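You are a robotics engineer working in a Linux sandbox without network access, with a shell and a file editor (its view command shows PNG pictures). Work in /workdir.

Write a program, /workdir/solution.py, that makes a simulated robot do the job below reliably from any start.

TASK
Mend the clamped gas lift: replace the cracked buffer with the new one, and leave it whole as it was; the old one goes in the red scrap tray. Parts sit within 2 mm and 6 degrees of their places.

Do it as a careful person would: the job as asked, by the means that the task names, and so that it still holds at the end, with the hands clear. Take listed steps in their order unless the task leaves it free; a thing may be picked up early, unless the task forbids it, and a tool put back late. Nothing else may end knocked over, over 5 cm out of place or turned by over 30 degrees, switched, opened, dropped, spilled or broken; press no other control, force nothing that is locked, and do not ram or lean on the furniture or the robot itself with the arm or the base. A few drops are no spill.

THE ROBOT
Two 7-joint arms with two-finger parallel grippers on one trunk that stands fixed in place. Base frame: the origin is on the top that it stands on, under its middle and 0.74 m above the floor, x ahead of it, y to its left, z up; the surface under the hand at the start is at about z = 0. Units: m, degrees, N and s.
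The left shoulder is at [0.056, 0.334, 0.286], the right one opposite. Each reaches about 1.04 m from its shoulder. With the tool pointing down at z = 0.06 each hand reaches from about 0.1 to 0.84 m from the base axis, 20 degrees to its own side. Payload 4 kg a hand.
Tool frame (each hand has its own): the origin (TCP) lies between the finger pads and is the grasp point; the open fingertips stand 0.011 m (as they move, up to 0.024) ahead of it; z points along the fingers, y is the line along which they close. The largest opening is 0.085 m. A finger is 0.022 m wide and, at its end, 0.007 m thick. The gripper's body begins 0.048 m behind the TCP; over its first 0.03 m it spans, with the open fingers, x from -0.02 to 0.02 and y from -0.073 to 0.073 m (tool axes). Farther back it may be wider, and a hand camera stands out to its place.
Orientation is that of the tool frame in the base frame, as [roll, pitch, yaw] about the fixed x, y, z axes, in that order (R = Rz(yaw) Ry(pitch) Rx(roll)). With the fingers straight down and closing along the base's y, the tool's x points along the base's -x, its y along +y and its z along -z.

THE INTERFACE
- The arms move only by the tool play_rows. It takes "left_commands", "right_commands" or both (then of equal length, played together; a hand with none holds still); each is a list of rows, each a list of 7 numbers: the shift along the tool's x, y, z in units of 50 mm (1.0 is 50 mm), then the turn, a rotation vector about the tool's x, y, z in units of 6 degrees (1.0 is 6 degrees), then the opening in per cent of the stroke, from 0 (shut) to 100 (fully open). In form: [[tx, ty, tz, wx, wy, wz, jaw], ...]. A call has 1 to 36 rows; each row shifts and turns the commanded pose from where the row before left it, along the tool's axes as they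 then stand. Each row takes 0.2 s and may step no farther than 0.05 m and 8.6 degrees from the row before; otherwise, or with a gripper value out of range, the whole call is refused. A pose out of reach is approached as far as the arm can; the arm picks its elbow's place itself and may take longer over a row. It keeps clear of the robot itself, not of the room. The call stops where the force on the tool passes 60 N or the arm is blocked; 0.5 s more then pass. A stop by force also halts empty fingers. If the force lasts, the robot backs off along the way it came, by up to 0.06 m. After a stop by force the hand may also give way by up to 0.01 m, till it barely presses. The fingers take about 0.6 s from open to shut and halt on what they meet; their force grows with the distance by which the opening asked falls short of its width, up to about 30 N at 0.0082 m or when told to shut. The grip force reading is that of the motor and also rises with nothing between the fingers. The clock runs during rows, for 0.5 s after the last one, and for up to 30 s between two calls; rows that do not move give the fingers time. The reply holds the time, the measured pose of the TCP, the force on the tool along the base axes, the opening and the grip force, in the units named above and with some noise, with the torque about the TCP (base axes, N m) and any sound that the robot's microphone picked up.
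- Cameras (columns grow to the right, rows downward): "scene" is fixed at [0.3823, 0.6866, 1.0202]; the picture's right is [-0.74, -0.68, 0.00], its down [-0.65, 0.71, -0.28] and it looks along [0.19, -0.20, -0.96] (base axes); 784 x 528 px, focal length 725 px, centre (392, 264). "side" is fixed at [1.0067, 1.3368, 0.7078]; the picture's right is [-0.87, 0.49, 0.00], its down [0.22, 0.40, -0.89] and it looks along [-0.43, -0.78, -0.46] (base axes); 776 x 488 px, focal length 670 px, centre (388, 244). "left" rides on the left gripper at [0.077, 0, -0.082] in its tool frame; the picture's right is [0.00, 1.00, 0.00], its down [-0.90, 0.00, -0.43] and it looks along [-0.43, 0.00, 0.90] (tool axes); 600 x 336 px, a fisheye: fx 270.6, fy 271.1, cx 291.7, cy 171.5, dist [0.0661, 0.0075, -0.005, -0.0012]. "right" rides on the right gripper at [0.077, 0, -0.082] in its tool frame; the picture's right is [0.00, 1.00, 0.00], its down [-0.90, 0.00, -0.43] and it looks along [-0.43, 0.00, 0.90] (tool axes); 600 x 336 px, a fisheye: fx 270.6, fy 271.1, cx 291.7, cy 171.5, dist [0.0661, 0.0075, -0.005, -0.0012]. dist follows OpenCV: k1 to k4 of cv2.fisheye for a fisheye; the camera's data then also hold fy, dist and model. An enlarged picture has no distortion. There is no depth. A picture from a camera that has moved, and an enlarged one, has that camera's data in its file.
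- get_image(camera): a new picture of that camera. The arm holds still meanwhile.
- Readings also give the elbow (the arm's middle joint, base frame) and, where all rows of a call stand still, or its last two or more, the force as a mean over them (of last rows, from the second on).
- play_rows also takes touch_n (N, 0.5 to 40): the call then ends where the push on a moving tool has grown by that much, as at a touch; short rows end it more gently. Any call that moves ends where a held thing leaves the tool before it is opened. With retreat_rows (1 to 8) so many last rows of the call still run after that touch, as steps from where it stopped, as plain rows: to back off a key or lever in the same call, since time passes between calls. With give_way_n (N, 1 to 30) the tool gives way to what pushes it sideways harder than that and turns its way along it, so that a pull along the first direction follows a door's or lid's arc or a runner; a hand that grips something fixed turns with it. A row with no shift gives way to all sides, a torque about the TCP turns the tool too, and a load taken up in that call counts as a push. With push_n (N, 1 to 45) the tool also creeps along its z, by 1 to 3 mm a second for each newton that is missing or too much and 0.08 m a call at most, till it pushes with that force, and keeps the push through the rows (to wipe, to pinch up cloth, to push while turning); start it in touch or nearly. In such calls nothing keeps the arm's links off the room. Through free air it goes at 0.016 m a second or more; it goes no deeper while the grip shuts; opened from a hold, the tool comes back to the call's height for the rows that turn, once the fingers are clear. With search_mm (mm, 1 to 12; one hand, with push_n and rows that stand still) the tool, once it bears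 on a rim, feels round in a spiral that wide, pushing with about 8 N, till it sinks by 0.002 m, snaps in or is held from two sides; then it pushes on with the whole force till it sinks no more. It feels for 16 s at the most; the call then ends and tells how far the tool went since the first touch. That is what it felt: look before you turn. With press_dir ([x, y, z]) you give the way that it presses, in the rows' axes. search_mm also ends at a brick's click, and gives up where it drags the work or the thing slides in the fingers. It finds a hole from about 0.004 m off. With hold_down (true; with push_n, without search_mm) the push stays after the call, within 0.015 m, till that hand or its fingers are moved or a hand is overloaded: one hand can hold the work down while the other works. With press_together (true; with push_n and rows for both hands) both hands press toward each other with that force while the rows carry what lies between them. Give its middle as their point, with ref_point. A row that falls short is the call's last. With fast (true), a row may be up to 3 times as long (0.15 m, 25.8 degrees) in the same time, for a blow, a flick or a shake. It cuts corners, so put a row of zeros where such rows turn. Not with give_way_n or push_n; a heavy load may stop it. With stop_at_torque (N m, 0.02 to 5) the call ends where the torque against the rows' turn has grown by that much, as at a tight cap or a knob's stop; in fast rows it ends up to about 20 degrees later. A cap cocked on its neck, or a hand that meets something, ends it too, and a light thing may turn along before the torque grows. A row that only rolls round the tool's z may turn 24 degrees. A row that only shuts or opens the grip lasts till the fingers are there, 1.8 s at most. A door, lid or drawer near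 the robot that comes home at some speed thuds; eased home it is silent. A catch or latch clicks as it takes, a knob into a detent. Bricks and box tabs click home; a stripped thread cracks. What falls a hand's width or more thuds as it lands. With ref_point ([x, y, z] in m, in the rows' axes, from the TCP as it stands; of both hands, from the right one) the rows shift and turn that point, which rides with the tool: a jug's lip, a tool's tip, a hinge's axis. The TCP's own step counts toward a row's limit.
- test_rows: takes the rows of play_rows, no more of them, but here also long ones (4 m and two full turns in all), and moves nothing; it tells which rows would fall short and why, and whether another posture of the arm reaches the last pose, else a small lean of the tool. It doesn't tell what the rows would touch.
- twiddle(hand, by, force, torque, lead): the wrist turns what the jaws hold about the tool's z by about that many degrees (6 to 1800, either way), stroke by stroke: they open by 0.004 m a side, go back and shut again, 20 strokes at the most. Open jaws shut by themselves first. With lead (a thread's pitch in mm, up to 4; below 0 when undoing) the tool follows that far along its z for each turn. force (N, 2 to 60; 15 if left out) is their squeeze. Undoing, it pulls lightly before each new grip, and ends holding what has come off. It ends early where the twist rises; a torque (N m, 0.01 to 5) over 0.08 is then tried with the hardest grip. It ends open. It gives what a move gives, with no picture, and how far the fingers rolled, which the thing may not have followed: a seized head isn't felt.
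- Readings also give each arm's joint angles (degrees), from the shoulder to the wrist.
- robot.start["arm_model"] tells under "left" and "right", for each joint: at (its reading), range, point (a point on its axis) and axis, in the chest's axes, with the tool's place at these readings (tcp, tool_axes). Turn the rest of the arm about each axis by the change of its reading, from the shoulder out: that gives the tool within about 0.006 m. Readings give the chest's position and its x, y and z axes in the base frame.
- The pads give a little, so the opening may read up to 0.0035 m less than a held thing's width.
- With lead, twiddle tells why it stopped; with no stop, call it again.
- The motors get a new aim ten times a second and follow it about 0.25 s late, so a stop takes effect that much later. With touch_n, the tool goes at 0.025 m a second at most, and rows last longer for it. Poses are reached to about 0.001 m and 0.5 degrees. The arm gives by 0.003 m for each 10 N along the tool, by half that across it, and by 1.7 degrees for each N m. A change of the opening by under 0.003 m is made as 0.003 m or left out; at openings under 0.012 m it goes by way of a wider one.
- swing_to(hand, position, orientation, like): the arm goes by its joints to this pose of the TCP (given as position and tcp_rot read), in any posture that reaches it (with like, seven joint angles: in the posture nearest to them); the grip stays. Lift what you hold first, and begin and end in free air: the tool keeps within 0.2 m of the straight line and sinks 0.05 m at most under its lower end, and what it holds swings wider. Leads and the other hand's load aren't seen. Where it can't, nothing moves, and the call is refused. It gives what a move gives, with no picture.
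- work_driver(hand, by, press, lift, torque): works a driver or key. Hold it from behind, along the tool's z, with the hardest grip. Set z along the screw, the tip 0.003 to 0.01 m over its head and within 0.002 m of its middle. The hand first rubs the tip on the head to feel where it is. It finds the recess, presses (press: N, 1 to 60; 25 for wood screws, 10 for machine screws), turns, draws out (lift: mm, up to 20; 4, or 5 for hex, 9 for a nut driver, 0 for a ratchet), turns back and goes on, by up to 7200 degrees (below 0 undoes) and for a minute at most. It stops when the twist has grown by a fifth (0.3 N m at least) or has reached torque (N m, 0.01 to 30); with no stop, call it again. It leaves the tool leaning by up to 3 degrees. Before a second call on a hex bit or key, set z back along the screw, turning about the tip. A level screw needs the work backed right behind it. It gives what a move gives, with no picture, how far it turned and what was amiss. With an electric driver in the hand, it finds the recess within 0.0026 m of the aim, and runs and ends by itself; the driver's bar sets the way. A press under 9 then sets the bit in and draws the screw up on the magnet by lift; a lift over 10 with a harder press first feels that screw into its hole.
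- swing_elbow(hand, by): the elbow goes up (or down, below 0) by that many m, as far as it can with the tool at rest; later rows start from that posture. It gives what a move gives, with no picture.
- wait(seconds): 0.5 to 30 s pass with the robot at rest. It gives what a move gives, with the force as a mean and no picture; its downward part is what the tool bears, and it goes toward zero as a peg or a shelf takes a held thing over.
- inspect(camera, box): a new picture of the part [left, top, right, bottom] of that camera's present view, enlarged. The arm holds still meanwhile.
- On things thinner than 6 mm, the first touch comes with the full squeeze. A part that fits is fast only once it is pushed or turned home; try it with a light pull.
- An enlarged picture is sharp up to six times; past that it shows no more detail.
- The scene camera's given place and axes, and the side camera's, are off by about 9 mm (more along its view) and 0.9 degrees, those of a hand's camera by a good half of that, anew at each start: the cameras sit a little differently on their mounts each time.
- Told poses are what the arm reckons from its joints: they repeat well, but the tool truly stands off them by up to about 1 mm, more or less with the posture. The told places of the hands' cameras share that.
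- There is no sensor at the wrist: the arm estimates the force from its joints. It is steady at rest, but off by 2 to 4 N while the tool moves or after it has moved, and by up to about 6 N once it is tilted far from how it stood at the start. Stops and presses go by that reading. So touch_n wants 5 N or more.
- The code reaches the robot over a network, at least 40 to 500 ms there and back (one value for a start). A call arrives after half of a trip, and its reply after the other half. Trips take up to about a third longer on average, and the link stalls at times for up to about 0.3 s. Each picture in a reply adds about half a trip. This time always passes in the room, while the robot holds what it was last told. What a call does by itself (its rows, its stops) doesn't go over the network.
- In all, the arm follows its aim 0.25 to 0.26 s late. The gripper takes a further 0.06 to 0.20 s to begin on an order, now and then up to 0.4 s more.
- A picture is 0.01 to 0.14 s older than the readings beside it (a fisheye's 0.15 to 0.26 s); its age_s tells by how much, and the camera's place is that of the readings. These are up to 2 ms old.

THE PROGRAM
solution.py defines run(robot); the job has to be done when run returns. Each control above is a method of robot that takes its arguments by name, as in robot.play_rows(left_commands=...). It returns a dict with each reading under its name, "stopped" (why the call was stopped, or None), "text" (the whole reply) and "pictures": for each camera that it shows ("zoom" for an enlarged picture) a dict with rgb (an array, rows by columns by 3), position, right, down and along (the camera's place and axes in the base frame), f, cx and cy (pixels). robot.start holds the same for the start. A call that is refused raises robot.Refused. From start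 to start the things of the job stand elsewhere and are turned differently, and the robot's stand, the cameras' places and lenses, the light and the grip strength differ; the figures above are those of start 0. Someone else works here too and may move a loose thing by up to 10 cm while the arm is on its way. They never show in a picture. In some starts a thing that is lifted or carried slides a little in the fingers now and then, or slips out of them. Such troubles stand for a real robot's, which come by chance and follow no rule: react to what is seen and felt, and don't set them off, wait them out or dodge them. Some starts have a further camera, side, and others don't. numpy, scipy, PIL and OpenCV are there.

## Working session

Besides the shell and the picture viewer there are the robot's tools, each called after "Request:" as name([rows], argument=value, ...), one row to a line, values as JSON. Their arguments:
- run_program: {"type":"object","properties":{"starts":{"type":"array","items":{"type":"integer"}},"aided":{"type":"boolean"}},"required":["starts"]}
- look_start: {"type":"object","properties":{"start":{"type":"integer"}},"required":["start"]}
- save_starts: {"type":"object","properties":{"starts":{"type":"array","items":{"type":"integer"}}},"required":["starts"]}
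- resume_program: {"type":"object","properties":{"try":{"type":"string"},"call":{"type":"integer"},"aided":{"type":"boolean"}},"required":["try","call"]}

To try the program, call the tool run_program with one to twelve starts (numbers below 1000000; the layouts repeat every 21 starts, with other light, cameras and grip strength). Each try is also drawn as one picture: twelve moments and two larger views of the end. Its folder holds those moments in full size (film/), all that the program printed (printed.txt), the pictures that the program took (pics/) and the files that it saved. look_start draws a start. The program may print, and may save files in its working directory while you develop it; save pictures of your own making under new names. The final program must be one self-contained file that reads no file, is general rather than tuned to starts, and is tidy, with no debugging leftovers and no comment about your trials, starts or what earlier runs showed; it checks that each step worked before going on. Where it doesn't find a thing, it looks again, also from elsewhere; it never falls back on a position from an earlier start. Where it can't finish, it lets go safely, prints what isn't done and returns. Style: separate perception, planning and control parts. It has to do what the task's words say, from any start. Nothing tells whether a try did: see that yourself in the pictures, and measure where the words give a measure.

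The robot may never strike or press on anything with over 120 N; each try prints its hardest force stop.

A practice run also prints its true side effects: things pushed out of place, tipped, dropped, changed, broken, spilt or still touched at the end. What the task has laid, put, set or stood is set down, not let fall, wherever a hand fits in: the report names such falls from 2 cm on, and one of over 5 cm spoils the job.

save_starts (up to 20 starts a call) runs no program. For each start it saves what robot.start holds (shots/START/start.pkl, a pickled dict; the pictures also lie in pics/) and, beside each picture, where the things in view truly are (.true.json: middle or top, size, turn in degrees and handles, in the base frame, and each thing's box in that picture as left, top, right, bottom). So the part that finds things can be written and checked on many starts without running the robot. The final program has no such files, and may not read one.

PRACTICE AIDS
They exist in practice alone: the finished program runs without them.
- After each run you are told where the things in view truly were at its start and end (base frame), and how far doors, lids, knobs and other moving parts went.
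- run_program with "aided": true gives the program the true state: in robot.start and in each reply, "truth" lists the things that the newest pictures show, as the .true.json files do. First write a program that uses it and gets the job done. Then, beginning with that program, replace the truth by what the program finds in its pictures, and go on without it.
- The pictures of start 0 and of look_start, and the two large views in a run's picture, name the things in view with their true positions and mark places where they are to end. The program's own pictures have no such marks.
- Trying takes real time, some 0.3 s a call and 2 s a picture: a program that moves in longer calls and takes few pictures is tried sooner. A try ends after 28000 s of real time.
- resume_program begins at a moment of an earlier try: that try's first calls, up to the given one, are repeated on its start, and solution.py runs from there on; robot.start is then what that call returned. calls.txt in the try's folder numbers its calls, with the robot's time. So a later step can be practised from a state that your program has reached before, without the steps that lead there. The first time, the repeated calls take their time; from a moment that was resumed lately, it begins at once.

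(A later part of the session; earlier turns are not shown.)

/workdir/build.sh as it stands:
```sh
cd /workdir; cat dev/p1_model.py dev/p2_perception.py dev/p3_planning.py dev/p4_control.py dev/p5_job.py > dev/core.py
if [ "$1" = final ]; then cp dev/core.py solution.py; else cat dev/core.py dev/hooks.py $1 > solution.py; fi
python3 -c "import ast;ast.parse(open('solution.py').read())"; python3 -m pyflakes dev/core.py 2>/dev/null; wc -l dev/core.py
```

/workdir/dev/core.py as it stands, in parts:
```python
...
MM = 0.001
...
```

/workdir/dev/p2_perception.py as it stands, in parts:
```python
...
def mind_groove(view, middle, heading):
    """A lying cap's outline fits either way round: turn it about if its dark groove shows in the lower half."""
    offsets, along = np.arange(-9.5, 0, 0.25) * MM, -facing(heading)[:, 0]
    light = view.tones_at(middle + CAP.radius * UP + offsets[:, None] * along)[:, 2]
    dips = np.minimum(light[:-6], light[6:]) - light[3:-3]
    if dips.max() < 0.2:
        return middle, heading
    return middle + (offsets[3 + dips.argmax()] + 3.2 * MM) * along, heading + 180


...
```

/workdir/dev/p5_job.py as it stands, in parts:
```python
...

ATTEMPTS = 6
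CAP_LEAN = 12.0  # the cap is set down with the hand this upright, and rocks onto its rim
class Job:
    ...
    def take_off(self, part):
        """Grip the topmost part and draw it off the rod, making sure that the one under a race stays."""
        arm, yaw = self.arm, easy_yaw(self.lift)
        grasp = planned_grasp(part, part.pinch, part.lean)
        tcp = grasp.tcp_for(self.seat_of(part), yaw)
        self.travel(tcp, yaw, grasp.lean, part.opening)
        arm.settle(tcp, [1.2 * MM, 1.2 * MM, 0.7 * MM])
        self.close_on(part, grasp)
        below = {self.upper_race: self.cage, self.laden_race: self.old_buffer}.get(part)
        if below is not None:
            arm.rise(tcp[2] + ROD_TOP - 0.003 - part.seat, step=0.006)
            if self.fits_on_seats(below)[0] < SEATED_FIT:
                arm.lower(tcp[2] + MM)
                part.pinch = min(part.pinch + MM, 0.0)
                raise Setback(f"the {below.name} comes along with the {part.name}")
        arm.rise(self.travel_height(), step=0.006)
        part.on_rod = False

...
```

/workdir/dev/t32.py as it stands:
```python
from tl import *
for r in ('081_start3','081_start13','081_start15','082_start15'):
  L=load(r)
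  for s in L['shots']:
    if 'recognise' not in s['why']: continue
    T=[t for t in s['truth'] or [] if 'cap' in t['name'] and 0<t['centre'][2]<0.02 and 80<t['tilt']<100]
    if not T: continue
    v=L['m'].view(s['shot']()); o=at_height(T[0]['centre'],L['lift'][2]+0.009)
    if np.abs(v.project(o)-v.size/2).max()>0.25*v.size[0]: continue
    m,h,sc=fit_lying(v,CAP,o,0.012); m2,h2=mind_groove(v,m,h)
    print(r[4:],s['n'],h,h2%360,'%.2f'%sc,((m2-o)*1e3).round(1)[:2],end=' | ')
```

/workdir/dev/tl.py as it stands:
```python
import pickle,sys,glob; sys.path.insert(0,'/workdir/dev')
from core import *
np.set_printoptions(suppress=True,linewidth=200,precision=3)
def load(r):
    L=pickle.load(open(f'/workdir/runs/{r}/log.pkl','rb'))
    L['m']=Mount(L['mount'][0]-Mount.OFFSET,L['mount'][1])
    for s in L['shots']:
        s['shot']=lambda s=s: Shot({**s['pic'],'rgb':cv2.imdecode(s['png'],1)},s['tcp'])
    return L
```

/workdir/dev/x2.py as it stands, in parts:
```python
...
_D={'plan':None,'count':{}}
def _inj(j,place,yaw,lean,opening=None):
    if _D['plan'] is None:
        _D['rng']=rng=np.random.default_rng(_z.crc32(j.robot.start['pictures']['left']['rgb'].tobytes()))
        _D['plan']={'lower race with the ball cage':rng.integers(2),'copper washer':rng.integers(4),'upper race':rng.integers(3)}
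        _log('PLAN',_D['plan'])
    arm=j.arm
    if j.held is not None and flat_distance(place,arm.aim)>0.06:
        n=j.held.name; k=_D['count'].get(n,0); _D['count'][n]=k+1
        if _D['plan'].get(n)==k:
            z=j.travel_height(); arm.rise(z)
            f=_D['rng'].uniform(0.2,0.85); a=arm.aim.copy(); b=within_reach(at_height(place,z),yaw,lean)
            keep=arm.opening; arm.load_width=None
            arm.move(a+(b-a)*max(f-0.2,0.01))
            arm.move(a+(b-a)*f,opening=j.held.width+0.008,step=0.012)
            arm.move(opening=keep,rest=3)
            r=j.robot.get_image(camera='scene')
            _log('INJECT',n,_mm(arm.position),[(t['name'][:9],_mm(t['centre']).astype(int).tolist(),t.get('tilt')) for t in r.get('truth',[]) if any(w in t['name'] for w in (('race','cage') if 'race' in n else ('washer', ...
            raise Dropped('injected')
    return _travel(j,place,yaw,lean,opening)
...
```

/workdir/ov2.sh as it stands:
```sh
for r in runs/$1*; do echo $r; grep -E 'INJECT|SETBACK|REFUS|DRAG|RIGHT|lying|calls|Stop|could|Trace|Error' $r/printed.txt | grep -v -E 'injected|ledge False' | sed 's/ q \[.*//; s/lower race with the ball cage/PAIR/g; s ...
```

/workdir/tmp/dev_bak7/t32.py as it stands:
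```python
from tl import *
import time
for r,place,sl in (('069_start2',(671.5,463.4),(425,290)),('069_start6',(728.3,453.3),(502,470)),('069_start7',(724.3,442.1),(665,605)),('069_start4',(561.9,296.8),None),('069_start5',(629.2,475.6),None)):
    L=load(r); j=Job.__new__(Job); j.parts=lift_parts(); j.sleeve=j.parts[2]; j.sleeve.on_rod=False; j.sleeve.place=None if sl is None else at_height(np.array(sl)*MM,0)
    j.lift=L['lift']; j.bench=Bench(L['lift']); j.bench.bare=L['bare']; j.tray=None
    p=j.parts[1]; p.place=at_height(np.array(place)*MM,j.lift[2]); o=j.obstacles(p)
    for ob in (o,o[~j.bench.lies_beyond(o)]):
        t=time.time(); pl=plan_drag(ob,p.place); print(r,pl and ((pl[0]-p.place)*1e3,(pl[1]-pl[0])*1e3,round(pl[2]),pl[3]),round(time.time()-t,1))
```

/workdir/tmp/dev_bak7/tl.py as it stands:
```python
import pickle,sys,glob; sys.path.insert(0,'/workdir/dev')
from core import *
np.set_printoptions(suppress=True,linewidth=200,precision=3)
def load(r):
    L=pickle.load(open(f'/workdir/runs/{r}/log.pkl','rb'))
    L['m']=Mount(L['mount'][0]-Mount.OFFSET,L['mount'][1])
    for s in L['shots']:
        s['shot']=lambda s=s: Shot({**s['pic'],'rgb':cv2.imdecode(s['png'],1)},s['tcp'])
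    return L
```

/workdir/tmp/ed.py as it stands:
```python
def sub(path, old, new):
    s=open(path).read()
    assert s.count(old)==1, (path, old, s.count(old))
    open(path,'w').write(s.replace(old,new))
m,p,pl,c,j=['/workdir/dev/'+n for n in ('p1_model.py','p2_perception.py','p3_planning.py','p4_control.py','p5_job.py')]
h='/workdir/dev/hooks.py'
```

```bash
cd /workdir/tmp; python3 - <<'EOF'
from ed import *
sub(p, "np.arange(-9.5, 0, 0.25)", "np.arange(-8.5, 5.5, 0.25)")
sub(p, '''    if dips.max() < 0.2:
        return middle, heading
    return middle + (offsets[3 + dips.argmax()] + 3.2 * MM) * along, heading + 180
''', '''    groove = offsets[3 + dips.argmax()]
    if groove > 0 or dips.max() < 0.2:
        return middle, heading
    return middle + (groove + 3.2 * MM) * along, heading + 180
''')
EOF
cd ..; sh build.sh; cd dev; python3 t32.py
```

```text
1728 dev/core.py
start3 187 50 50 0.61 [-0.5 -0.6] | start3 188 50 50 0.60 [-0.6 -0.5] | start3 191 50 50 0.57 [-0.3 -0.6] | start3 204 46 46 0.59 [-0.9 -0.8] | start3 207 46 46 0.53 [-1.3 -0.5] | start3 219 34 34 0.57 [-0.5 -0.1] | start3 220 34 34 0.58 [-0.5 -0. ] | start3 223 34 34 0.55 [-0.6 -0. ] | start3 250 134 314 0.51 [-0.8  0.4] | start3 253 134 314 0.51 [-0.3  0.7] | start3 266 312 312 0.49 [-1.3 -0.5] | start3 269 132 312 0.50 [-1.6  0.1] | start3 282 312 312 0.50 [-1.4 -0.1] | start3 285 132 312 0.52 [-1.6 -0. ] | start13 153 274 274 0.61 [-0.6 -1.5] | start13 156 274 274 0.45 [-0.3  0.5] | start13 159 274 274 0.44 [-0.5  0.6] | start13 186 102 102 0.51 [-0.2 -0. ] | start13 189 100 100 0.51 [-0.5 -0.3] | start15 188 40 40 0.53 [ 0.2 -0.2] | start15 191 38 38 0.46 [ 0.2 -0.1] | start15 23 26 26 0.46 [-0.1 -0.2] | start15 26 30 30 0.46 [-0.1 -0.5] | 
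```

```bash
cd /workdir; sed -i 's/^ATTEMPTS = 6/ATTEMPTS = 8/' dev/p5_job.py; python3 - <<'EOF'
s=open('dev/x2.py').read()
s=s.replace("{'lower race with the ball cage':rng.integers(2),'copper washer':rng.integers(4),'upper race':rng.integers(3)}","{'cap':rng.integers(2),'cracked buffer':0,'new buffer':0}")
s=s.replace("for w in (('race','cage') if 'race' in n else ('washer',))","for w in (n,)")
s=s.replace("f=_D['rng'].uniform(0.2,0.85)","f=_D['rng'].uniform(0.35,0.75)").replace("step=0.012)","step=0.006)")
open('dev/x5.py','w').write(s)
EOF
sh build.sh dev/x5.py
```

```text
1728 dev/core.py
```

Request:
run_program(starts=[0,2,4,6,8,10,12,14], aided=true)

```text
start 0: the program ran to its end; ended at 233 s after 132 calls; force stops 0; side effects: none; picture: runs/083_start0/film.png
truly, at the start (base frame, m): new buffer middle [0.555, 0.419, 0.008], turned 96.0 degrees; outer sleeve middle [0.708, 0.508, 0.094], turned -135.0 degrees; copper washer middle [0.708, 0.508, 0.153], turned -135.0 degrees; retaining cap middle [0.708, 0.508, 0.163], turned -135.0 degrees; scrap tray top [0.606, 0.536, 0.004], turned -151.0 degrees
truly, at the end (base frame, m): new buffer middle [0.555, 0.419, 0.008], turned 96.0 degrees; outer sleeve middle [0.708, 0.508, 0.094], turned -135.0 degrees; copper washer middle [0.708, 0.508, 0.153], turned -135.0 degrees; retaining cap middle [0.606, 0.34, 0.007], turned 153.0 degrees; scrap tray top [0.606, 0.536, 0.004], turned -151.0 degrees; red scrap tray middle [0.606, 0.536, 0.013], turned -151.0 degrees; leaflet middle [0.712, 0.251, 0.133], turned -137.0 degrees

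start 2: the program ran to its end; ended at 382 s after 207 calls; force stops 0; side effects: none; picture: runs/083_start2/film.png
truly, at the start (base frame, m): new buffer middle [0.615, 0.541, 0.008], turned 100.0 degrees; outer sleeve middle [0.708, 0.508, 0.094], turned -135.0 degrees; copper washer middle [0.708, 0.508, 0.153], turned -135.0 degrees; retaining cap middle [0.708, 0.508, 0.163], turned -135.0 degrees; scrap tray top [0.505, 0.464, 0.004], turned 50.0 degrees; red scrap tray middle [0.505, 0.464, 0.013], turned 50.0 degrees
truly, at the end (base frame, m): new buffer middle [0.615, 0.541, 0.008], turned 100.0 degrees; bearing race middle [0.424, 0.289, 0.117], turned -157.0 degrees; ball cage middle [0.424, 0.289, 0.121], turned -157.0 degrees; bearing race middle [0.593, 0.412, 0.016], turned -142.0 degrees; outer sleeve middle [0.424, 0.289, 0.058], turned -158.0 degrees; copper washer middle [0.615, 0.541, 0.016], turned 81.0 degrees; retaining cap middle [0.593, 0.412, 0.007], turned -127.0 degrees; cracked buffer middle [0.61, 0.493, 0.008], turned -156.0 degrees; scrap tray top [0.505, 0.464, 0.004], turned 50.0 degrees; red scrap tray middle [0.505, 0.464, 0.013], turned 50.0 degrees; leaflet middle [0.688, 0.262, 0.133], turned -132.0 degrees

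start 4: the program ran to its end; ended at 486 s after 248 calls; force stops 0; side effects: none; picture: runs/083_start4/film.png
truly, at the start (base frame, m): new buffer middle [0.596, 0.522, 0.008], turned 144.0 degrees; outer sleeve middle [0.673, 0.473, 0.094], turned -135.0 degrees; copper washer middle [0.673, 0.473, 0.153], turned -135.0 degrees; retaining cap middle [0.673, 0.473, 0.163], turned -135.0 degrees; scrap tray top [0.438, 0.391, 0.004], turned -153.0 degrees; red scrap tray middle [0.438, 0.391, 0.013], turned -153.0 degrees; leaflet middle [0.641, 0.214, 0.133], turned -139.0 degrees
truly, at the end (base frame, m): new buffer middle [0.596, 0.522, 0.008], turned 144.0 degrees; bearing race middle [0.473, 0.28, 0.117], turned -155.0 degrees; ball cage middle [0.473, 0.28, 0.121], turned -155.0 degrees; bearing race middle [0.567, 0.468, 0.016], turned 175.0 degrees; outer sleeve middle [0.473, 0.279, 0.058], turned -156.0 degrees; copper washer middle [0.596, 0.521, 0.016], turned -23.0 degrees; retaining cap middle [0.568, 0.468, 0.007], turned 113.0 degrees; cracked buffer middle [0.561, 0.397, 0.008], turned 143.0 degrees; scrap tray top [0.438, 0.391, 0.004], turned -153.0 degrees; red scrap tray middle [0.438, 0.391, 0.013], turned -153.0 degrees; leaflet middle [0.641, 0.214, 0.133], turned -139.0 degrees

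start 6: the program ran to its end; ended at 364 s after 208 calls; force stops 0; side effects: none; picture: runs/083_start6/film.png
truly, at the start (base frame, m): new buffer middle [0.645, 0.654, 0.008], turned 101.0 degrees; outer sleeve middle [0.708, 0.508, 0.094], turned -135.0 degrees; copper washer middle [0.708, 0.508, 0.153], turned -135.0 degrees; retaining cap middle [0.708, 0.508, 0.163], turned -135.0 degrees; scrap tray top [0.474, 0.346, 0.004], turned -135.0 degrees; red scrap tray middle [0.474, 0.346, 0.013], turned -135.0 degrees
truly, at the end (base frame, m): new buffer middle [0.645, 0.654, 0.008], turned 101.0 degrees; bearing race middle [0.562, 0.537, 0.117], turned -128.0 degrees; ball cage middle [0.562, 0.537, 0.121], turned -128.0 degrees; bearing race middle [0.603, 0.389, 0.008], turned -177.0 degrees; outer sleeve middle [0.562, 0.537, 0.058], turned -131.0 degrees; copper washer middle [0.645, 0.654, 0.016], turned 14.0 degrees; retaining cap middle [0.606, 0.407, 0.007], turned -128.0 degrees; cracked buffer middle [0.614, 0.335, 0.008], turned 54.0 degrees; scrap tray top [0.474, 0.346, 0.004], turned -135.0 degrees; red scrap tray middle [0.474, 0.346, 0.013], turned -135.0 degrees; leaflet middle [0.727, 0.286, 0.133], turned -132.0 degrees

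start 8: the program ran to its end; ended at 105 s after 50 calls; force stops 0; side effects: none; picture: runs/083_start8/film.png
truly, at the start (base frame, m): new buffer middle [0.604, 0.38, 0.008], turned 131.0 degrees; outer sleeve middle [0.708, 0.508, 0.094], turned -135.0 degrees; copper washer middle [0.708, 0.508, 0.153], turned -135.0 degrees; retaining cap middle [0.708, 0.508, 0.163], turned -135.0 degrees; scrap tray top [0.513, 0.479, 0.004], turned 55.0 degrees; red scrap tray middle [0.513, 0.479, 0.013], turned 55.0 degrees; leaflet middle [0.744, 0.269, 0.133], turned -134.0 degrees
truly, at the end (base frame, m):

start 10: the program ran to its end; ended at 343 s after 212 calls; force stops 0; side effects: none; picture: runs/083_start10/film.png
truly, at the start (base frame, m): new buffer middle [0.497, 0.318, 0.008], turned -171.0 degrees; outer sleeve middle [0.708, 0.508, 0.094], turned -135.0 degrees; copper washer middle [0.708, 0.508, 0.153], turned -135.0 degrees; retaining cap middle [0.708, 0.508, 0.163], turned -135.0 degrees; scrap tray top [0.599, 0.531, 0.004], turned 158.0 degrees
truly, at the end (base frame, m): new buffer middle [0.497, 0.318, 0.008], turned -171.0 degrees; bearing race middle [0.484, 0.458, 0.117], turned -134.0 degrees; ball cage middle [0.484, 0.458, 0.121], turned -134.0 degrees; bearing race middle [0.611, 0.406, 0.016], turned 172.0 degrees; outer sleeve middle [0.484, 0.458, 0.058], turned -134.0 degrees; copper washer middle [0.498, 0.317, 0.016], turned -151.0 degrees; retaining cap middle [0.611, 0.405, 0.007], turned -128.0 degrees; cracked buffer middle [0.632, 0.533, 0.012], turned -101.0 degrees; scrap tray top [0.604, 0.538, 0.004], turned 154.0 degrees; red scrap tray middle [0.604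, 0.538, 0.013], turned 154.0 degrees; leaflet middle [0.677, 0.219, 0.133], turned -131.0 degrees

start 12: the program ran to its end; ended at 413 s after 213 calls; force stops 0; side effects: none; picture: runs/083_start12/film.png
truly, at the start (base frame, m): new buffer middle [0.583, 0.404, 0.008], turned 111.0 degrees; outer sleeve middle [0.708, 0.508, 0.094], turned -135.0 degrees; copper washer middle [0.708, 0.508, 0.153], turned -135.0 degrees; retaining cap middle [0.708, 0.508, 0.163], turned -135.0 degrees; scrap tray top [0.474, 0.346, 0.004], turned -135.0 degrees; red scrap tray middle [0.474, 0.346, 0.013], turned -135.0 degrees
truly, at the end (base frame, m): new buffer middle [0.583, 0.404, 0.008], turned 111.0 degrees; bearing race middle [0.507, 0.471, 0.117], turned -135.0 degrees; ball cage middle [0.507, 0.471, 0.121], turned -135.0 degrees; bearing race middle [0.568, 0.541, 0.016], turned -128.0 degrees; outer sleeve middle [0.508, 0.471, 0.058], turned -133.0 degrees; copper washer middle [0.581, 0.406, 0.016], turned -142.0 degrees; retaining cap middle [0.568, 0.541, 0.007], turned 148.0 degrees; cracked buffer middle [0.594, 0.38, 0.008], turned -107.0 degrees; scrap tray top [0.474, 0.346, 0.004], turned -135.0 degrees; red scrap tray middle [0.474, 0.346, 0.013], turned -135.0 degrees; leaflet middle [0.724, 0.295, 0.133], turned -137.0 degrees

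start 14: the program ran to its end; ended at 264 s after 163 calls; force stops 0; side effects: gl worn stop was dropped, not set down; picture: runs/083_start14/film.png
truly, at the start (base frame, m): new buffer middle [0.59, 0.47, 0.008], turned -155.0 degrees; outer sleeve middle [0.708, 0.508, 0.094], turned -135.0 degrees; copper washer middle [0.708, 0.508, 0.153], turned -135.0 degrees; retaining cap middle [0.708, 0.508, 0.163], turned -135.0 degrees; scrap tray top [0.475, 0.346, 0.004], turned -135.0 degrees; red scrap tray middle [0.475, 0.346, 0.013], turned -135.0 degrees
truly, at the end (base frame, m): new buffer middle [0.59, 0.469, 0.008], turned -154.0 degrees; bearing race middle [0.604, 0.362, 0.117], turned -147.0 degrees; ball cage middle [0.604, 0.362, 0.121], turned -147.0 degrees; bearing race middle [0.598, 0.498, 0.016], turned 145.0 degrees; outer sleeve middle [0.605, 0.362, 0.058], turned -147.0 degrees; copper washer middle [0.591, 0.47, 0.016], turned 119.0 degrees; retaining cap middle [0.598, 0.498, 0.007], turned 159.0 degrees; cracked buffer middle [0.654, 0.344, 0.011], turned -115.0 degrees; scrap tray top [0.475, 0.346, 0.004], turned -135.0 degrees; red scrap tray middle [0.475, 0.346, 0.013], turned -135.0 degrees; leaflet middle [0.746, 0.279, 0.133], turned -135.0 degrees
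```

```bash
cd /workdir; sh ov2.sh 083 140 400 | grep -v -E '  lying|lies on its side' | cut -c1-140 | head -90
```

```text
runs/083_start0
[41] INJECT cap [676.1 469.8 256.2] []
[46] recognise : the cap stands upside down p [690.8 473.  206.5] w 0.0279
[49] recognise : the cap stands upside down p [636.8 318.3 207.2] w 0.0279
[49]   RIGHT [622.3 319.7   0.2] -1.443042602932885 None
[49]   DRAG [622.3 319.7   0.2] (([595.3, 327.4,  21.3]), ([-24.7,  24.7,   0. ]), -286, 0.05)
[61] recognise : the cap stands upside down p [612.1 344.6 207.1] w 0.05
[64] recognise : the cap stands upside down p [614.7 342.  206.8] w 0.05
[64]   RIGHT [599.3 342.2   0.2] 0.8655094909201247 (([592.3, 342.1,  41.4]), ([-20.7,  -0.3,   0. ]), -89)
[75] recognise : the cap stands upside down p [593.6 342.  206.8] w 0.0
[78] recognise : the cap stands upside down p [615.  340.8 207.1] w 0.0
[78]   RIGHT [600.5 340.4   0.2] 0.6690088646124555 (([593.5, 340.3,  41.4]), ([-20.7,  -0.2,   0. ]), -89)
[89] recognise : the cap stands upside down p [595.1 339.6 206.9] w 0.0
[92] recognise : the cap stands upside down p [617.5 340.3 206.6] w 0.0
[92]   RIGHT [602.4 340.4   0.2] 0.674394982787608 (([595.4, 340.3,  41.4]), ([-20.7,  -0.2,   0. ]), -89)
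[103] recognise : the cap stands upside down p [596.9 339.9 207.1] w 0.0
[106] recognise : the cap stands upside down p [618.1 340.6 207.1] w 0.0
[106]   RIGHT [603.2 340.    0.2] 0.6332129710214162 (([596.2, 340. ,  41.4]), ([-20.7,  -0.2,   0. ]), -89)
[117] recognise : the cap stands upside down p [597.4 340.4 207.3] w 0.0
[120] recognise : the cap stands upside down p [619.  340.  206.9] w 0.0
[120]   RIGHT [604.  340.    0.2] 0.6286659795656541 (([597. , 339.9,  41.4]), ([-20.7,  -0.2,   0. ]), -89)
[131] recognise : the cap stands upside down p [598.4 340.4 207.1] w 0.0
Stopped: cap: the cap stands upside down. 
calls 132 pics 43 cpu 15 real 249
runs/083_start10
[125] INJECT cracked buffer [641.  529.6 207.4] [('cracked b', [635, 519, 15], 90)]
[138]   RIGHT [635.6 521.5   4. ] 294 (([631.1, 531.6,  51.3]), ([-11.3,  25.3,   0. ]), -66)
[155] close_on : the fingers didn't close on the cracked buffer p [630.1 534.1  32.3] w 0.0349
[166] close_on : the fingers didn't close on the cracked buffer p [630.5 534.4  32.1] w 0.0349
[177] close_on : the fingers didn't close on the cracked buffer p [631.2 533.9  32.2] w 0.0349
[188] close_on : the fingers didn't close on the cracked buffer p [631.6 534.4  32. ] w 0.0335
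[199] close_on : the fingers didn't close on the cracked buffer p [631.9 533.3  32.5] w 0.0335
[210] close_on : the fingers didn't close on the cracked buffer p [631.8 533.1  32.4] w 0.0349
Stopped: cracked buffer: the fingers didn't close on the cracked buffer. 
calls 212 pics 55 cpu 19 real 404
runs/083_start12
[125] INJECT cracked buffer [607.7 431.7 206.7] [('cracked b', [600, 390, 11], 90)]
[133]   RIGHT [600.2 389.7   0.7] 50 (([593.2, 381.2,  48. ]), ([-17.8, -21.2,   0. ]), -130)
[151] close_on : the fingers didn't close on the cracked buffer p [592.7 379.9  28.8] w 0.0339
[165] close_on : the fingers didn't close on the cracked buffer p [592.7 379.4  29.5] w 0.0339
[178] close_on : the fingers didn't close on the cracked buffer p [592.9 379.9  29.2] w 0.0336
[189] close_on : the fingers didn't close on the cracked buffer p [593.2 379.3  28.7] w 0.0336
[200] close_on : the fingers didn't close on the cracked buffer p [593.8 379.1  28.8] w 0.0336
[211] close_on : the fingers didn't close on the cracked buffer p [594.6 379.1  29. ] w 0.0336
Stopped: cracked buffer: the fingers didn't close on the cracked buffer. 
calls 213 pics 51 cpu 16 real 478
runs/083_start14
[41] INJECT cap [661.  436.3 236. ] [('retaining', [599, 491, 9], 86)]
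[49]   RIGHT [598.6 492.2  -0.4] 270 (([598.6, 503.2,  40.8]), ([ 0. , 20.7,  0. ]), -90)
[139] INJECT cracked buffer [561.1 398.9 207.3] [('cracked b', [654, 344, 11], 90)]
[162]   RIGHT [653.2 343.8  -0.4] 334 None
[162]   DRAG [653.2 343.8  -0.4] None
Stopped: the hand can't get at the cracked buffer. 
calls 163 pics 51 cpu 27 real 358
runs/083_start2
[125] INJECT cracked buffer [587.7 480.7 206.7] [('cracked b', [622, 506, 11], 90)]
[133]   RIGHT [622.  505.    0.1] 40 (([616.6, 500.5,  47.4]), ([-21.2, -17.8,   0. ]), -50)
[150] close_on : the fingers didn't close on the cracked buffer p [608.6 493.4  28.2] w 0.0346
[161] close_on : the fingers didn't close on the cracked buffer p [609.1 494.1  28.5] w 0.0346
[172] close_on : the fingers didn't close on the cracked buffer p [609.1 493.4  28.3] w 0.0346
[183] close_on : the fingers didn't close on the cracked buffer p [609.4 492.8  28.3] w 0.0346
[194] close_on : the fingers didn't close on the cracked buffer p [609.6 493.1  28.3] w 0.0346
[205] close_on : the fingers didn't close on the cracked buffer p [609.7 492.9  27.5] w 0.0346
Stopped: cracked buffer: the fingers didn't close on the cracked buffer. 
calls 207 pics 51 cpu 17 real 459
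runs/083_start4
[41] INJECT cap [635.1 436.4 255.9] [('retaining', [595, 461, 9], 86)]
[49]   RIGHT [595.7 462.3   0.8] 278 None
[49]   DRAG [595.7 462.3   0.8] (([584.5, 436.7,  21.9]), ([-32.3,  13.4,   0. ]), -204, 0.05)
[62]   RIGHT [581.5 461.4   0.8] 276 None
[62]   DRAG [581.5 461.4   0.8] (([581.5, 461.4,  25. ]), ([-32.3,  13.4,   0. ]), -46, 0.0)
[75]   RIGHT [566.9 461.9   0.8] 266 (([567.6, 472.8,  42. ]), ([ 1.4, 20.6,  0. ]), -94)
[168] INJECT cracked buffer [518.5 416.3 207. ] [('cracked b', [561, 395, 8], 180)]
[180] close_on : the fingers didn't close on the cracked buffer p [561.5 395.1  28.8] w 0.0343
[191] close_on : the fingers didn't close on the cracked buffer p [561.9 395.7  29. ] w 0.0343
[202] close_on : the fingers didn't close on the cracked buffer p [562.7 395.8  29.1] w 0.0343
[213] close_on : the fingers didn't close on the cracked buffer p [561.2 395.8  28.9] w 0.0343
[224] close_on : the fingers didn't close on the cracked buffer p [561.3 396.1  29.1] w 0.0343
[235] close_on : the fingers didn't close on the cracked buffer p [561.8 396.7  28.7] w 0.0343
[246] close_on : the fingers didn't close on the cracked buffer p [561.3 396.3  29.5] w 0.0343
Stopped: cracked buffer: the fingers didn't close on the cracked buffer. 
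calls 248 pics 64 cpu 20 real 570
runs/083_start6
[125] INJECT cracked buffer [580.2 411.8 207.1] [('cracked b', [626, 342, 11], 90)]
[133]   RIGHT [626.  342.5   0.1] 30 (([616.5, 337. ,  47.4]), ([-24. , -13.9,   0. ]), -150)
[151] close_on : the fingers didn't close on the cracked buffer p [612.6 335.3  30. ] w 0.0346
[162] close_on : the fingers didn't close on the cracked buffer p [612.8 335.   29.6] w 0.035
[173] close_on : the fingers didn't close on the cracked buffer p [612.4 335.4  30.3] w 0.035
[184] close_on : the fingers didn't close on the cracked buffer p [612.1 335.6  30. ] w 0.0346
[195] close_on : the fingers didn't close on the cracked buffer p [612.6 335.7  29.7] w 0.0346
```

```bash
cd /workdir; ls; cat build.sh; wc -l dev/p*.py; cat dev/p1_model.py
```

```text
build.sh
dev
exp.py
geo.py
kin.py
last.sh
lib0.py
lib1.py
maps.py
mnt.py
mont.py
ov.sh
ov2.sh
pics
runs
shots
show.sh
solution.py
start0
tmp
cd /workdir; cat dev/p1_model.py dev/p2_perception.py dev/p3_planning.py dev/p4_control.py dev/p5_job.py > dev/core.py
if [ "$1" = final ]; then cp dev/core.py solution.py; else cat dev/core.py dev/hooks.py $1 > solution.py; fi
python3 -c "import ast;ast.parse(open('solution.py').read())"; python3 -m pyflakes dev/core.py 2>/dev/null; wc -l dev/core.py
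  292 dev/p1_model.py
  370 dev/p2_perception.py
  173 dev/p3_planning.py
  197 dev/p4_control.py
  696 dev/p5_job.py
 1728 total
"""Mend the clamped gas lift with the left arm.

The lift is taken apart from the top. The cap and the sleeve are stood on free
places of the bench; the thin rings are rested on narrower parts, where the
fingers can reach well round them. The cracked buffer goes into the scrap tray
and the new one onto the rod, the other parts follow in reverse order, and the
cap is pressed home. All places are found in pictures, and each part is looked
for afresh before it is picked up. Lengths are in m and angles in degrees.
"""
from contextlib import suppress
from dataclasses import dataclass
from itertools import product

import cv2
import numpy as np
from scipy.optimize import least_squares
from scipy.spatial.transform import Rotation

MM = 0.001
UP = np.array([0.0, 0.0, 1.0])


class Failure(Exception):
    """A step can't be finished."""


class Setback(Failure):
    """A step went wrong in a way that a new attempt may mend."""


class Toppled(Setback):
    """A part lies on its side or stands upside down."""


class Missing(Failure):
    """A part is nowhere to be seen."""


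# =============================================================================
# Model: the shapes of the hand and of the parts
# =============================================================================

SHOULDER = np.array([0.056, 0.334, 0.286])
UPPER_ARM, FOREARM, WRIST_TO_TCP = 0.421, 0.314, 0.31
FULL_OPENING = 0.085
SHUT_FINGERTIP = 0.0232


def facing(yaw, lean=0.0):
    """Tool axes with the fingers down, their tips leaning towards `yaw`, the camera behind."""
    turn = Rotation.from_euler("yz", [-lean, yaw], degrees=True)
    return turn.as_matrix() @ np.diag([-1.0, 1.0, -1.0])


def fingertip(opening):
    """How far the fingertips stand ahead of the TCP at this opening."""
    return np.sqrt(0.0575 ** 2 - (opening / 2 - 0.0055) ** 2) - 0.033


def hand_boxes(opening):
    """The hand as boxes in the tool frame: x from, x to, |y| from, |y| to, foremost z."""
    half = opening / 2
    return np.array([
        [-0.011, 0.011, half, half + 0.010, fingertip(opening)],  # fingertips
        [-0.012, 0.012, 0.0, half + 0.017, 0.002],                # pads
        [-0.020, 0.020, 0.0, half + 0.036, -0.016],               # knuckles
        [-0.020, 0.020, 0.0, 0.073, -0.045],                      # body
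        [-0.080, 0.040, 0.0, 0.045, -0.050],                      # palm and cable box
        [0.040, 0.105, 0.0, 0.035, -0.060],                       # camera
    ])


def flat_distance(a, b):
    """Distance seen from above."""
    return np.linalg.norm(np.asarray(a)[..., :2] - np.asarray(b)[:2], axis=-1)


def at_height(point, z):
    return np.array([point[0], point[1], z])


def circle(centre, radius, z, count=24):
    angle = np.linspace(0, 2 * np.pi, count, endpoint=False)
    return at_height(centre, z) + radius * np.column_stack([np.cos(angle), np.sin(angle), 0 * angle])


class Solid:
    """A body of revolution about z, from anticlockwise (radius, height) outlines in mm."""

    GRAIN = 0.1 * MM

    def __init__(self, *outlines):
        self.outlines = [np.array(outline, float) * MM for outline in outlines]
        self.radius, self.height = np.vstack(self.outlines).max(axis=0)
        section = np.zeros((int(self.height / self.GRAIN) + 5, int(self.radius / self.GRAIN) + 5), np.uint8)
        for outline in self.outlines:
            cv2.fillPoly(section, [np.round(outline / self.GRAIN + [0, 2]).astype(np.int32)], 1)
        self.section = cv2.erode(section, np.ones((3, 3), np.uint8)).astype(bool)

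    def top_face(self, origin):
        """Points that show the colour of its top."""
        radius = np.clip(0.0099, 0.79 * self.radius, 0.9 * self.radius)  # clear of the cage's balls
        return circle(origin, radius, origin[2] + 0.95 * self.height)

    def edges(self, eye, spacing):
        """Points on the creases and contours that show from `eye`, and their tangents."""
        pieces = []
        for outline in self.outlines:
            sides = np.roll(outline, -1, axis=0) - outline
            normals = sides[:, ::-1] * [1, -1] / np.linalg.norm(sides, axis=1)[:, None]
            for i, (radius, z) in enumerate(outline):
                if radius == 0:
                    continue
                points = circle((0, 0), radius, z, max(16, int(2 * np.pi * radius / spacing)))
                outward = points * [1, 1, 0] / radius
                sight = np.column_stack([outward @ eye - radius, np.full(len(points), eye[2] - z)])
                before, after = sight @ normals[i - 1] > 0, sight @ normals[i] > 0
                crease = normals[i - 1] @ normals[i] < 0.8
                shows = before | after if crease else before != after
                pieces.append((points[shows], np.cross(UP, outward[shows])))
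                if sides[i, 0] == 0 and sides[i, 1] > 4 * MM and np.hypot(*eye[:2]) > 1.2 * radius:
                    pieces += self._flanks(radius, z, z + sides[i, 1], eye, spacing)
        points, tangents = (np.vstack(column) for column in zip(*pieces))
        shows = ~self._hides(points, eye)
        return points[shows], tangents[shows]

    @staticmethod
    def _flanks(radius, bottom, top, eye, spacing):
        heights = np.arange(bottom, top, spacing)[:, None]
        spread = np.arccos(radius / np.hypot(*eye[:2]))
        angles = np.arctan2(eye[1], eye[0]) + np.array([-spread, spread])
        return [([radius * np.cos(a), radius * np.sin(a), 0] + heights * UP, np.tile(UP, (len(heights), 1)))
                for a in angles]

    def _hides(self, points, eye):
        sight = (eye - points) / np.linalg.norm(eye - points, axis=1)[:, None]
        path = points[:, None] + sight[:, None] * np.geomspace(0.3 * MM, 0.12, 60)[:, None]
        rows = np.clip(path[..., 2] / self.GRAIN + 2.5, 0, self.section.shape[0] - 1)
        columns = np.minimum(np.hypot(path[..., 0], path[..., 1]) / self.GRAIN + 0.5, self.section.shape[1] - 1)
        return self.section[rows.astype(int), columns.astype(int)].any(axis=1)


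def ring(inner, outer, bottom, top, bevel, inner_bevel):
    """Outline of a ring with bevelled edges."""
    return [(inner + inner_bevel, bottom), (outer - bevel, bottom), (outer, bottom + bevel),
            (outer, top - bevel), (outer - bevel, top), (inner + inner_bevel, top),
            (inner, top - inner_bevel), (inner, bottom + inner_bevel)]


CAP = Solid([(0, 0), (8.5, 0), (9, 0.5), (9, 10.4), (8.75, 10.8), (9, 10.8), (9, 12.5), (8.6, 13.3), (7.7, 13.9),
             (5.5, 14.8), (0, 14.8)])
WASHER = Solid(ring(4.4, 14, 0, 2.5, 0.4, 0.4))
SLEEVE = Solid([(15, 0), (24.3, 0), (25, 0.7), (25, 108.8), (9, 108.8), (9, 114.2), (8.3, 114.9),
                (5.1, 114.9), (4.4, 114.2), (4.4, 105), (15, 105)])
RACE = Solid(ring(4.35, 12.55, 0, 3.1, 0.5, 0.4))
CAGE = Solid(ring(4.4, 11.05, 1.0, 4.2, 0.5, 0.3))
LADEN_RACE = Solid(ring(4.35, 12.55, 0, 3.1, 0.5, 0.4), ring(4.4, 11.05, 4.1, 7.3, 0.5, 0.3))
BUFFER = Solid(ring(5.5, 12.05, 0, 15.3, 0.6, 0.9))

# Heights above the bench on the clamped lift.
ROD_TOP = 0.163
CAP_TOP = 0.1701
CAP_TRAVEL = 0.0015  # a cap that isn't pressed home stands this much higher

STAND_PINCH = -0.005  # on its stand, a ring is taken with the fingertips this far past it

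TRAY_SIZE = (0.12, 0.09)
TRAY_RIM = 0.025
TRAY_FLOOR = 0.004
TRAY_TONE = (1.05, -0.15, -0.8)


@dataclass(eq=False)
class Part:
    """A part of the lift: what it is like, how it is held and where it is."""

    name: str
    solid: Solid
    tone: tuple                   # its colour against the bench's, see `tones`
    seat: float                   # height of its underside on the lift
    pinch: float                  # height of the fingertips over its underside
    ledges: tuple = (ROD_TOP,)    # heights at which its underside can catch on the way down
    lean: float = 0.0             # lean of the hand that takes it
    soft: bool = False            # it squashes in the grip
    stand: "Part" = None          # a narrower part to rest it on, so that the fingers reach well round it
    on_rod: bool = True
    place: np.ndarray = None      # where it last stood when off the rod
    heading: float = None         # which way its top points, if it has toppled there
    barred_yaws: tuple = ()       # yaws at which the fingers didn't get down round it there

    @property
    def width(self):
        return 2 * self.solid.radius

    @property
    def thin(self):
        return self.solid.height < 0.008

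    @property
    def levels(self):
        """The heights above the bench at which it may stand."""
        return [0.0] if self.stand is None else [0.0, self.stand.solid.height]

    @property
    def opening(self):
        """Opening with which the fingers come down round it."""
        return self.width + (0.020 if self.solid is SLEEVE else 0.010)

    @property
    def squeeze(self):
        """Opening with which it is held. A hard grip would squirt a thin part out."""
        return 0.83 * self.width if self.thin else 0.0


def lift_parts():
    """The parts of the lift from the top down, the new buffer, and two more ways to meet the ball cage.

    The cage tends to cling to the lower race, so the two are handled as one while they stay together.
    """
    steel, brass = (0.2, -0.28, 0.0), (0.38, -1.05, -0.35)
    cap = Part("cap", CAP, (1.1, -0.26, -0.95), 0.1553, 0.004)
    sleeve = Part("sleeve", SLEEVE, (0.17, -0.2, -1.25), 0.0367, 0.083, (ROD_TOP, 0.142, 0.115, 0.058), lean=15.0)
    new_buffer = Part("new buffer", BUFFER, (0.3, -1.33, 0.05), 0.115, 0.004, (ROD_TOP, 0.1307),
                      soft=True, on_rod=False)
    return [
        cap,
        Part("copper washer", WASHER, (0.7, -0.75, -0.5), 0.1517, -0.004, stand=new_buffer),
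        sleeve,
        Part("upper race", RACE, steel, 0.1389, -0.0035, stand=cap),
        Part("ball cage", CAGE, brass, 0.1338, 0.0006, stand=sleeve),
        Part("lower race", RACE, steel, 0.1307, -0.0025, stand=sleeve),
        Part("cracked buffer", BUFFER, (0.38, -0.33, -0.75), 0.115, 0.004),
        new_buffer,
        Part("lower race with the ball cage", LADEN_RACE, brass, 0.1307, -0.0025, stand=sleeve),
        Part("ball cage without its race", CAGE, brass, 0.1307, 0.0006, stand=sleeve, on_rod=False),
    ]


def outer_shape(parts):
    """The given parts as one solid, each on its seat."""
    return Solid(*[(outline + [0, part.seat]) / MM for part in parts for outline in part.solid.outlines])


@dataclass
class Tray:
    """Where the scrap tray stands."""

    middle: np.ndarray
    turn: float

    def outside(self, points):
        """How far points lie outside its rim, seen from above; negative within it."""
        cosine, sine = np.cos(np.radians(self.turn)), np.sin(np.radians(self.turn))
        local = (points[..., :2] - self.middle[:2]) @ np.array([[cosine, -sine], [sine, cosine]])
        return (np.abs(local) - np.array(TRAY_SIZE) / 2).max(axis=-1)


@dataclass
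class Grasp:
    """How a part lies in the fingers."""

    origin: np.ndarray  # the middle of its underside, in the tool frame
    lean: float         # lean of the hand with which it is carried and put down
    slant: float = 0.0  # how much more the hand would have to lean for the part to be upright

    def tcp_for(self, place, yaw):
        """Where the TCP is when the part stands at `place`."""
        return place - facing(yaw, self.lean) @ self.origin

    def finger_depth(self, part):
        """How far the lowest corner of the fingertips is below the TCP."""
        return -(facing(0, self.lean) @ [0.011 * np.sign(self.lean), 0, fingertip(part.width)])[2]

    def overhang(self, part):
        """How far the fingertips reach down past the part's underside."""
        return max(self.finger_depth(part) - self.tcp_for(np.zeros(3), 0)[2], 0.0)

    def limited(self, least, most):
        """The same hold with the hand's lean kept within these limits."""
        lean = float(np.clip(self.lean, least, most))
        return Grasp(self.origin, lean, self.slant + self.lean - lean)


def planned_grasp(part, pinch, lean):
    """The grasp on a part's axis with the lowest corner of the fingertips `pinch` over its underside."""
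    axes = facing(0, lean)
    slope = np.tan(np.radians(lean))
    corner = np.array([0.011, 0.0, fingertip(part.width)])
    ahead = min(max(0.011 - 0.02 * slope, 0.003), 0.25 * part.solid.height / max(slope, 1e-3))
    return Grasp(corner + axes.T @ [ahead, 0.0, -pinch], lean)
```

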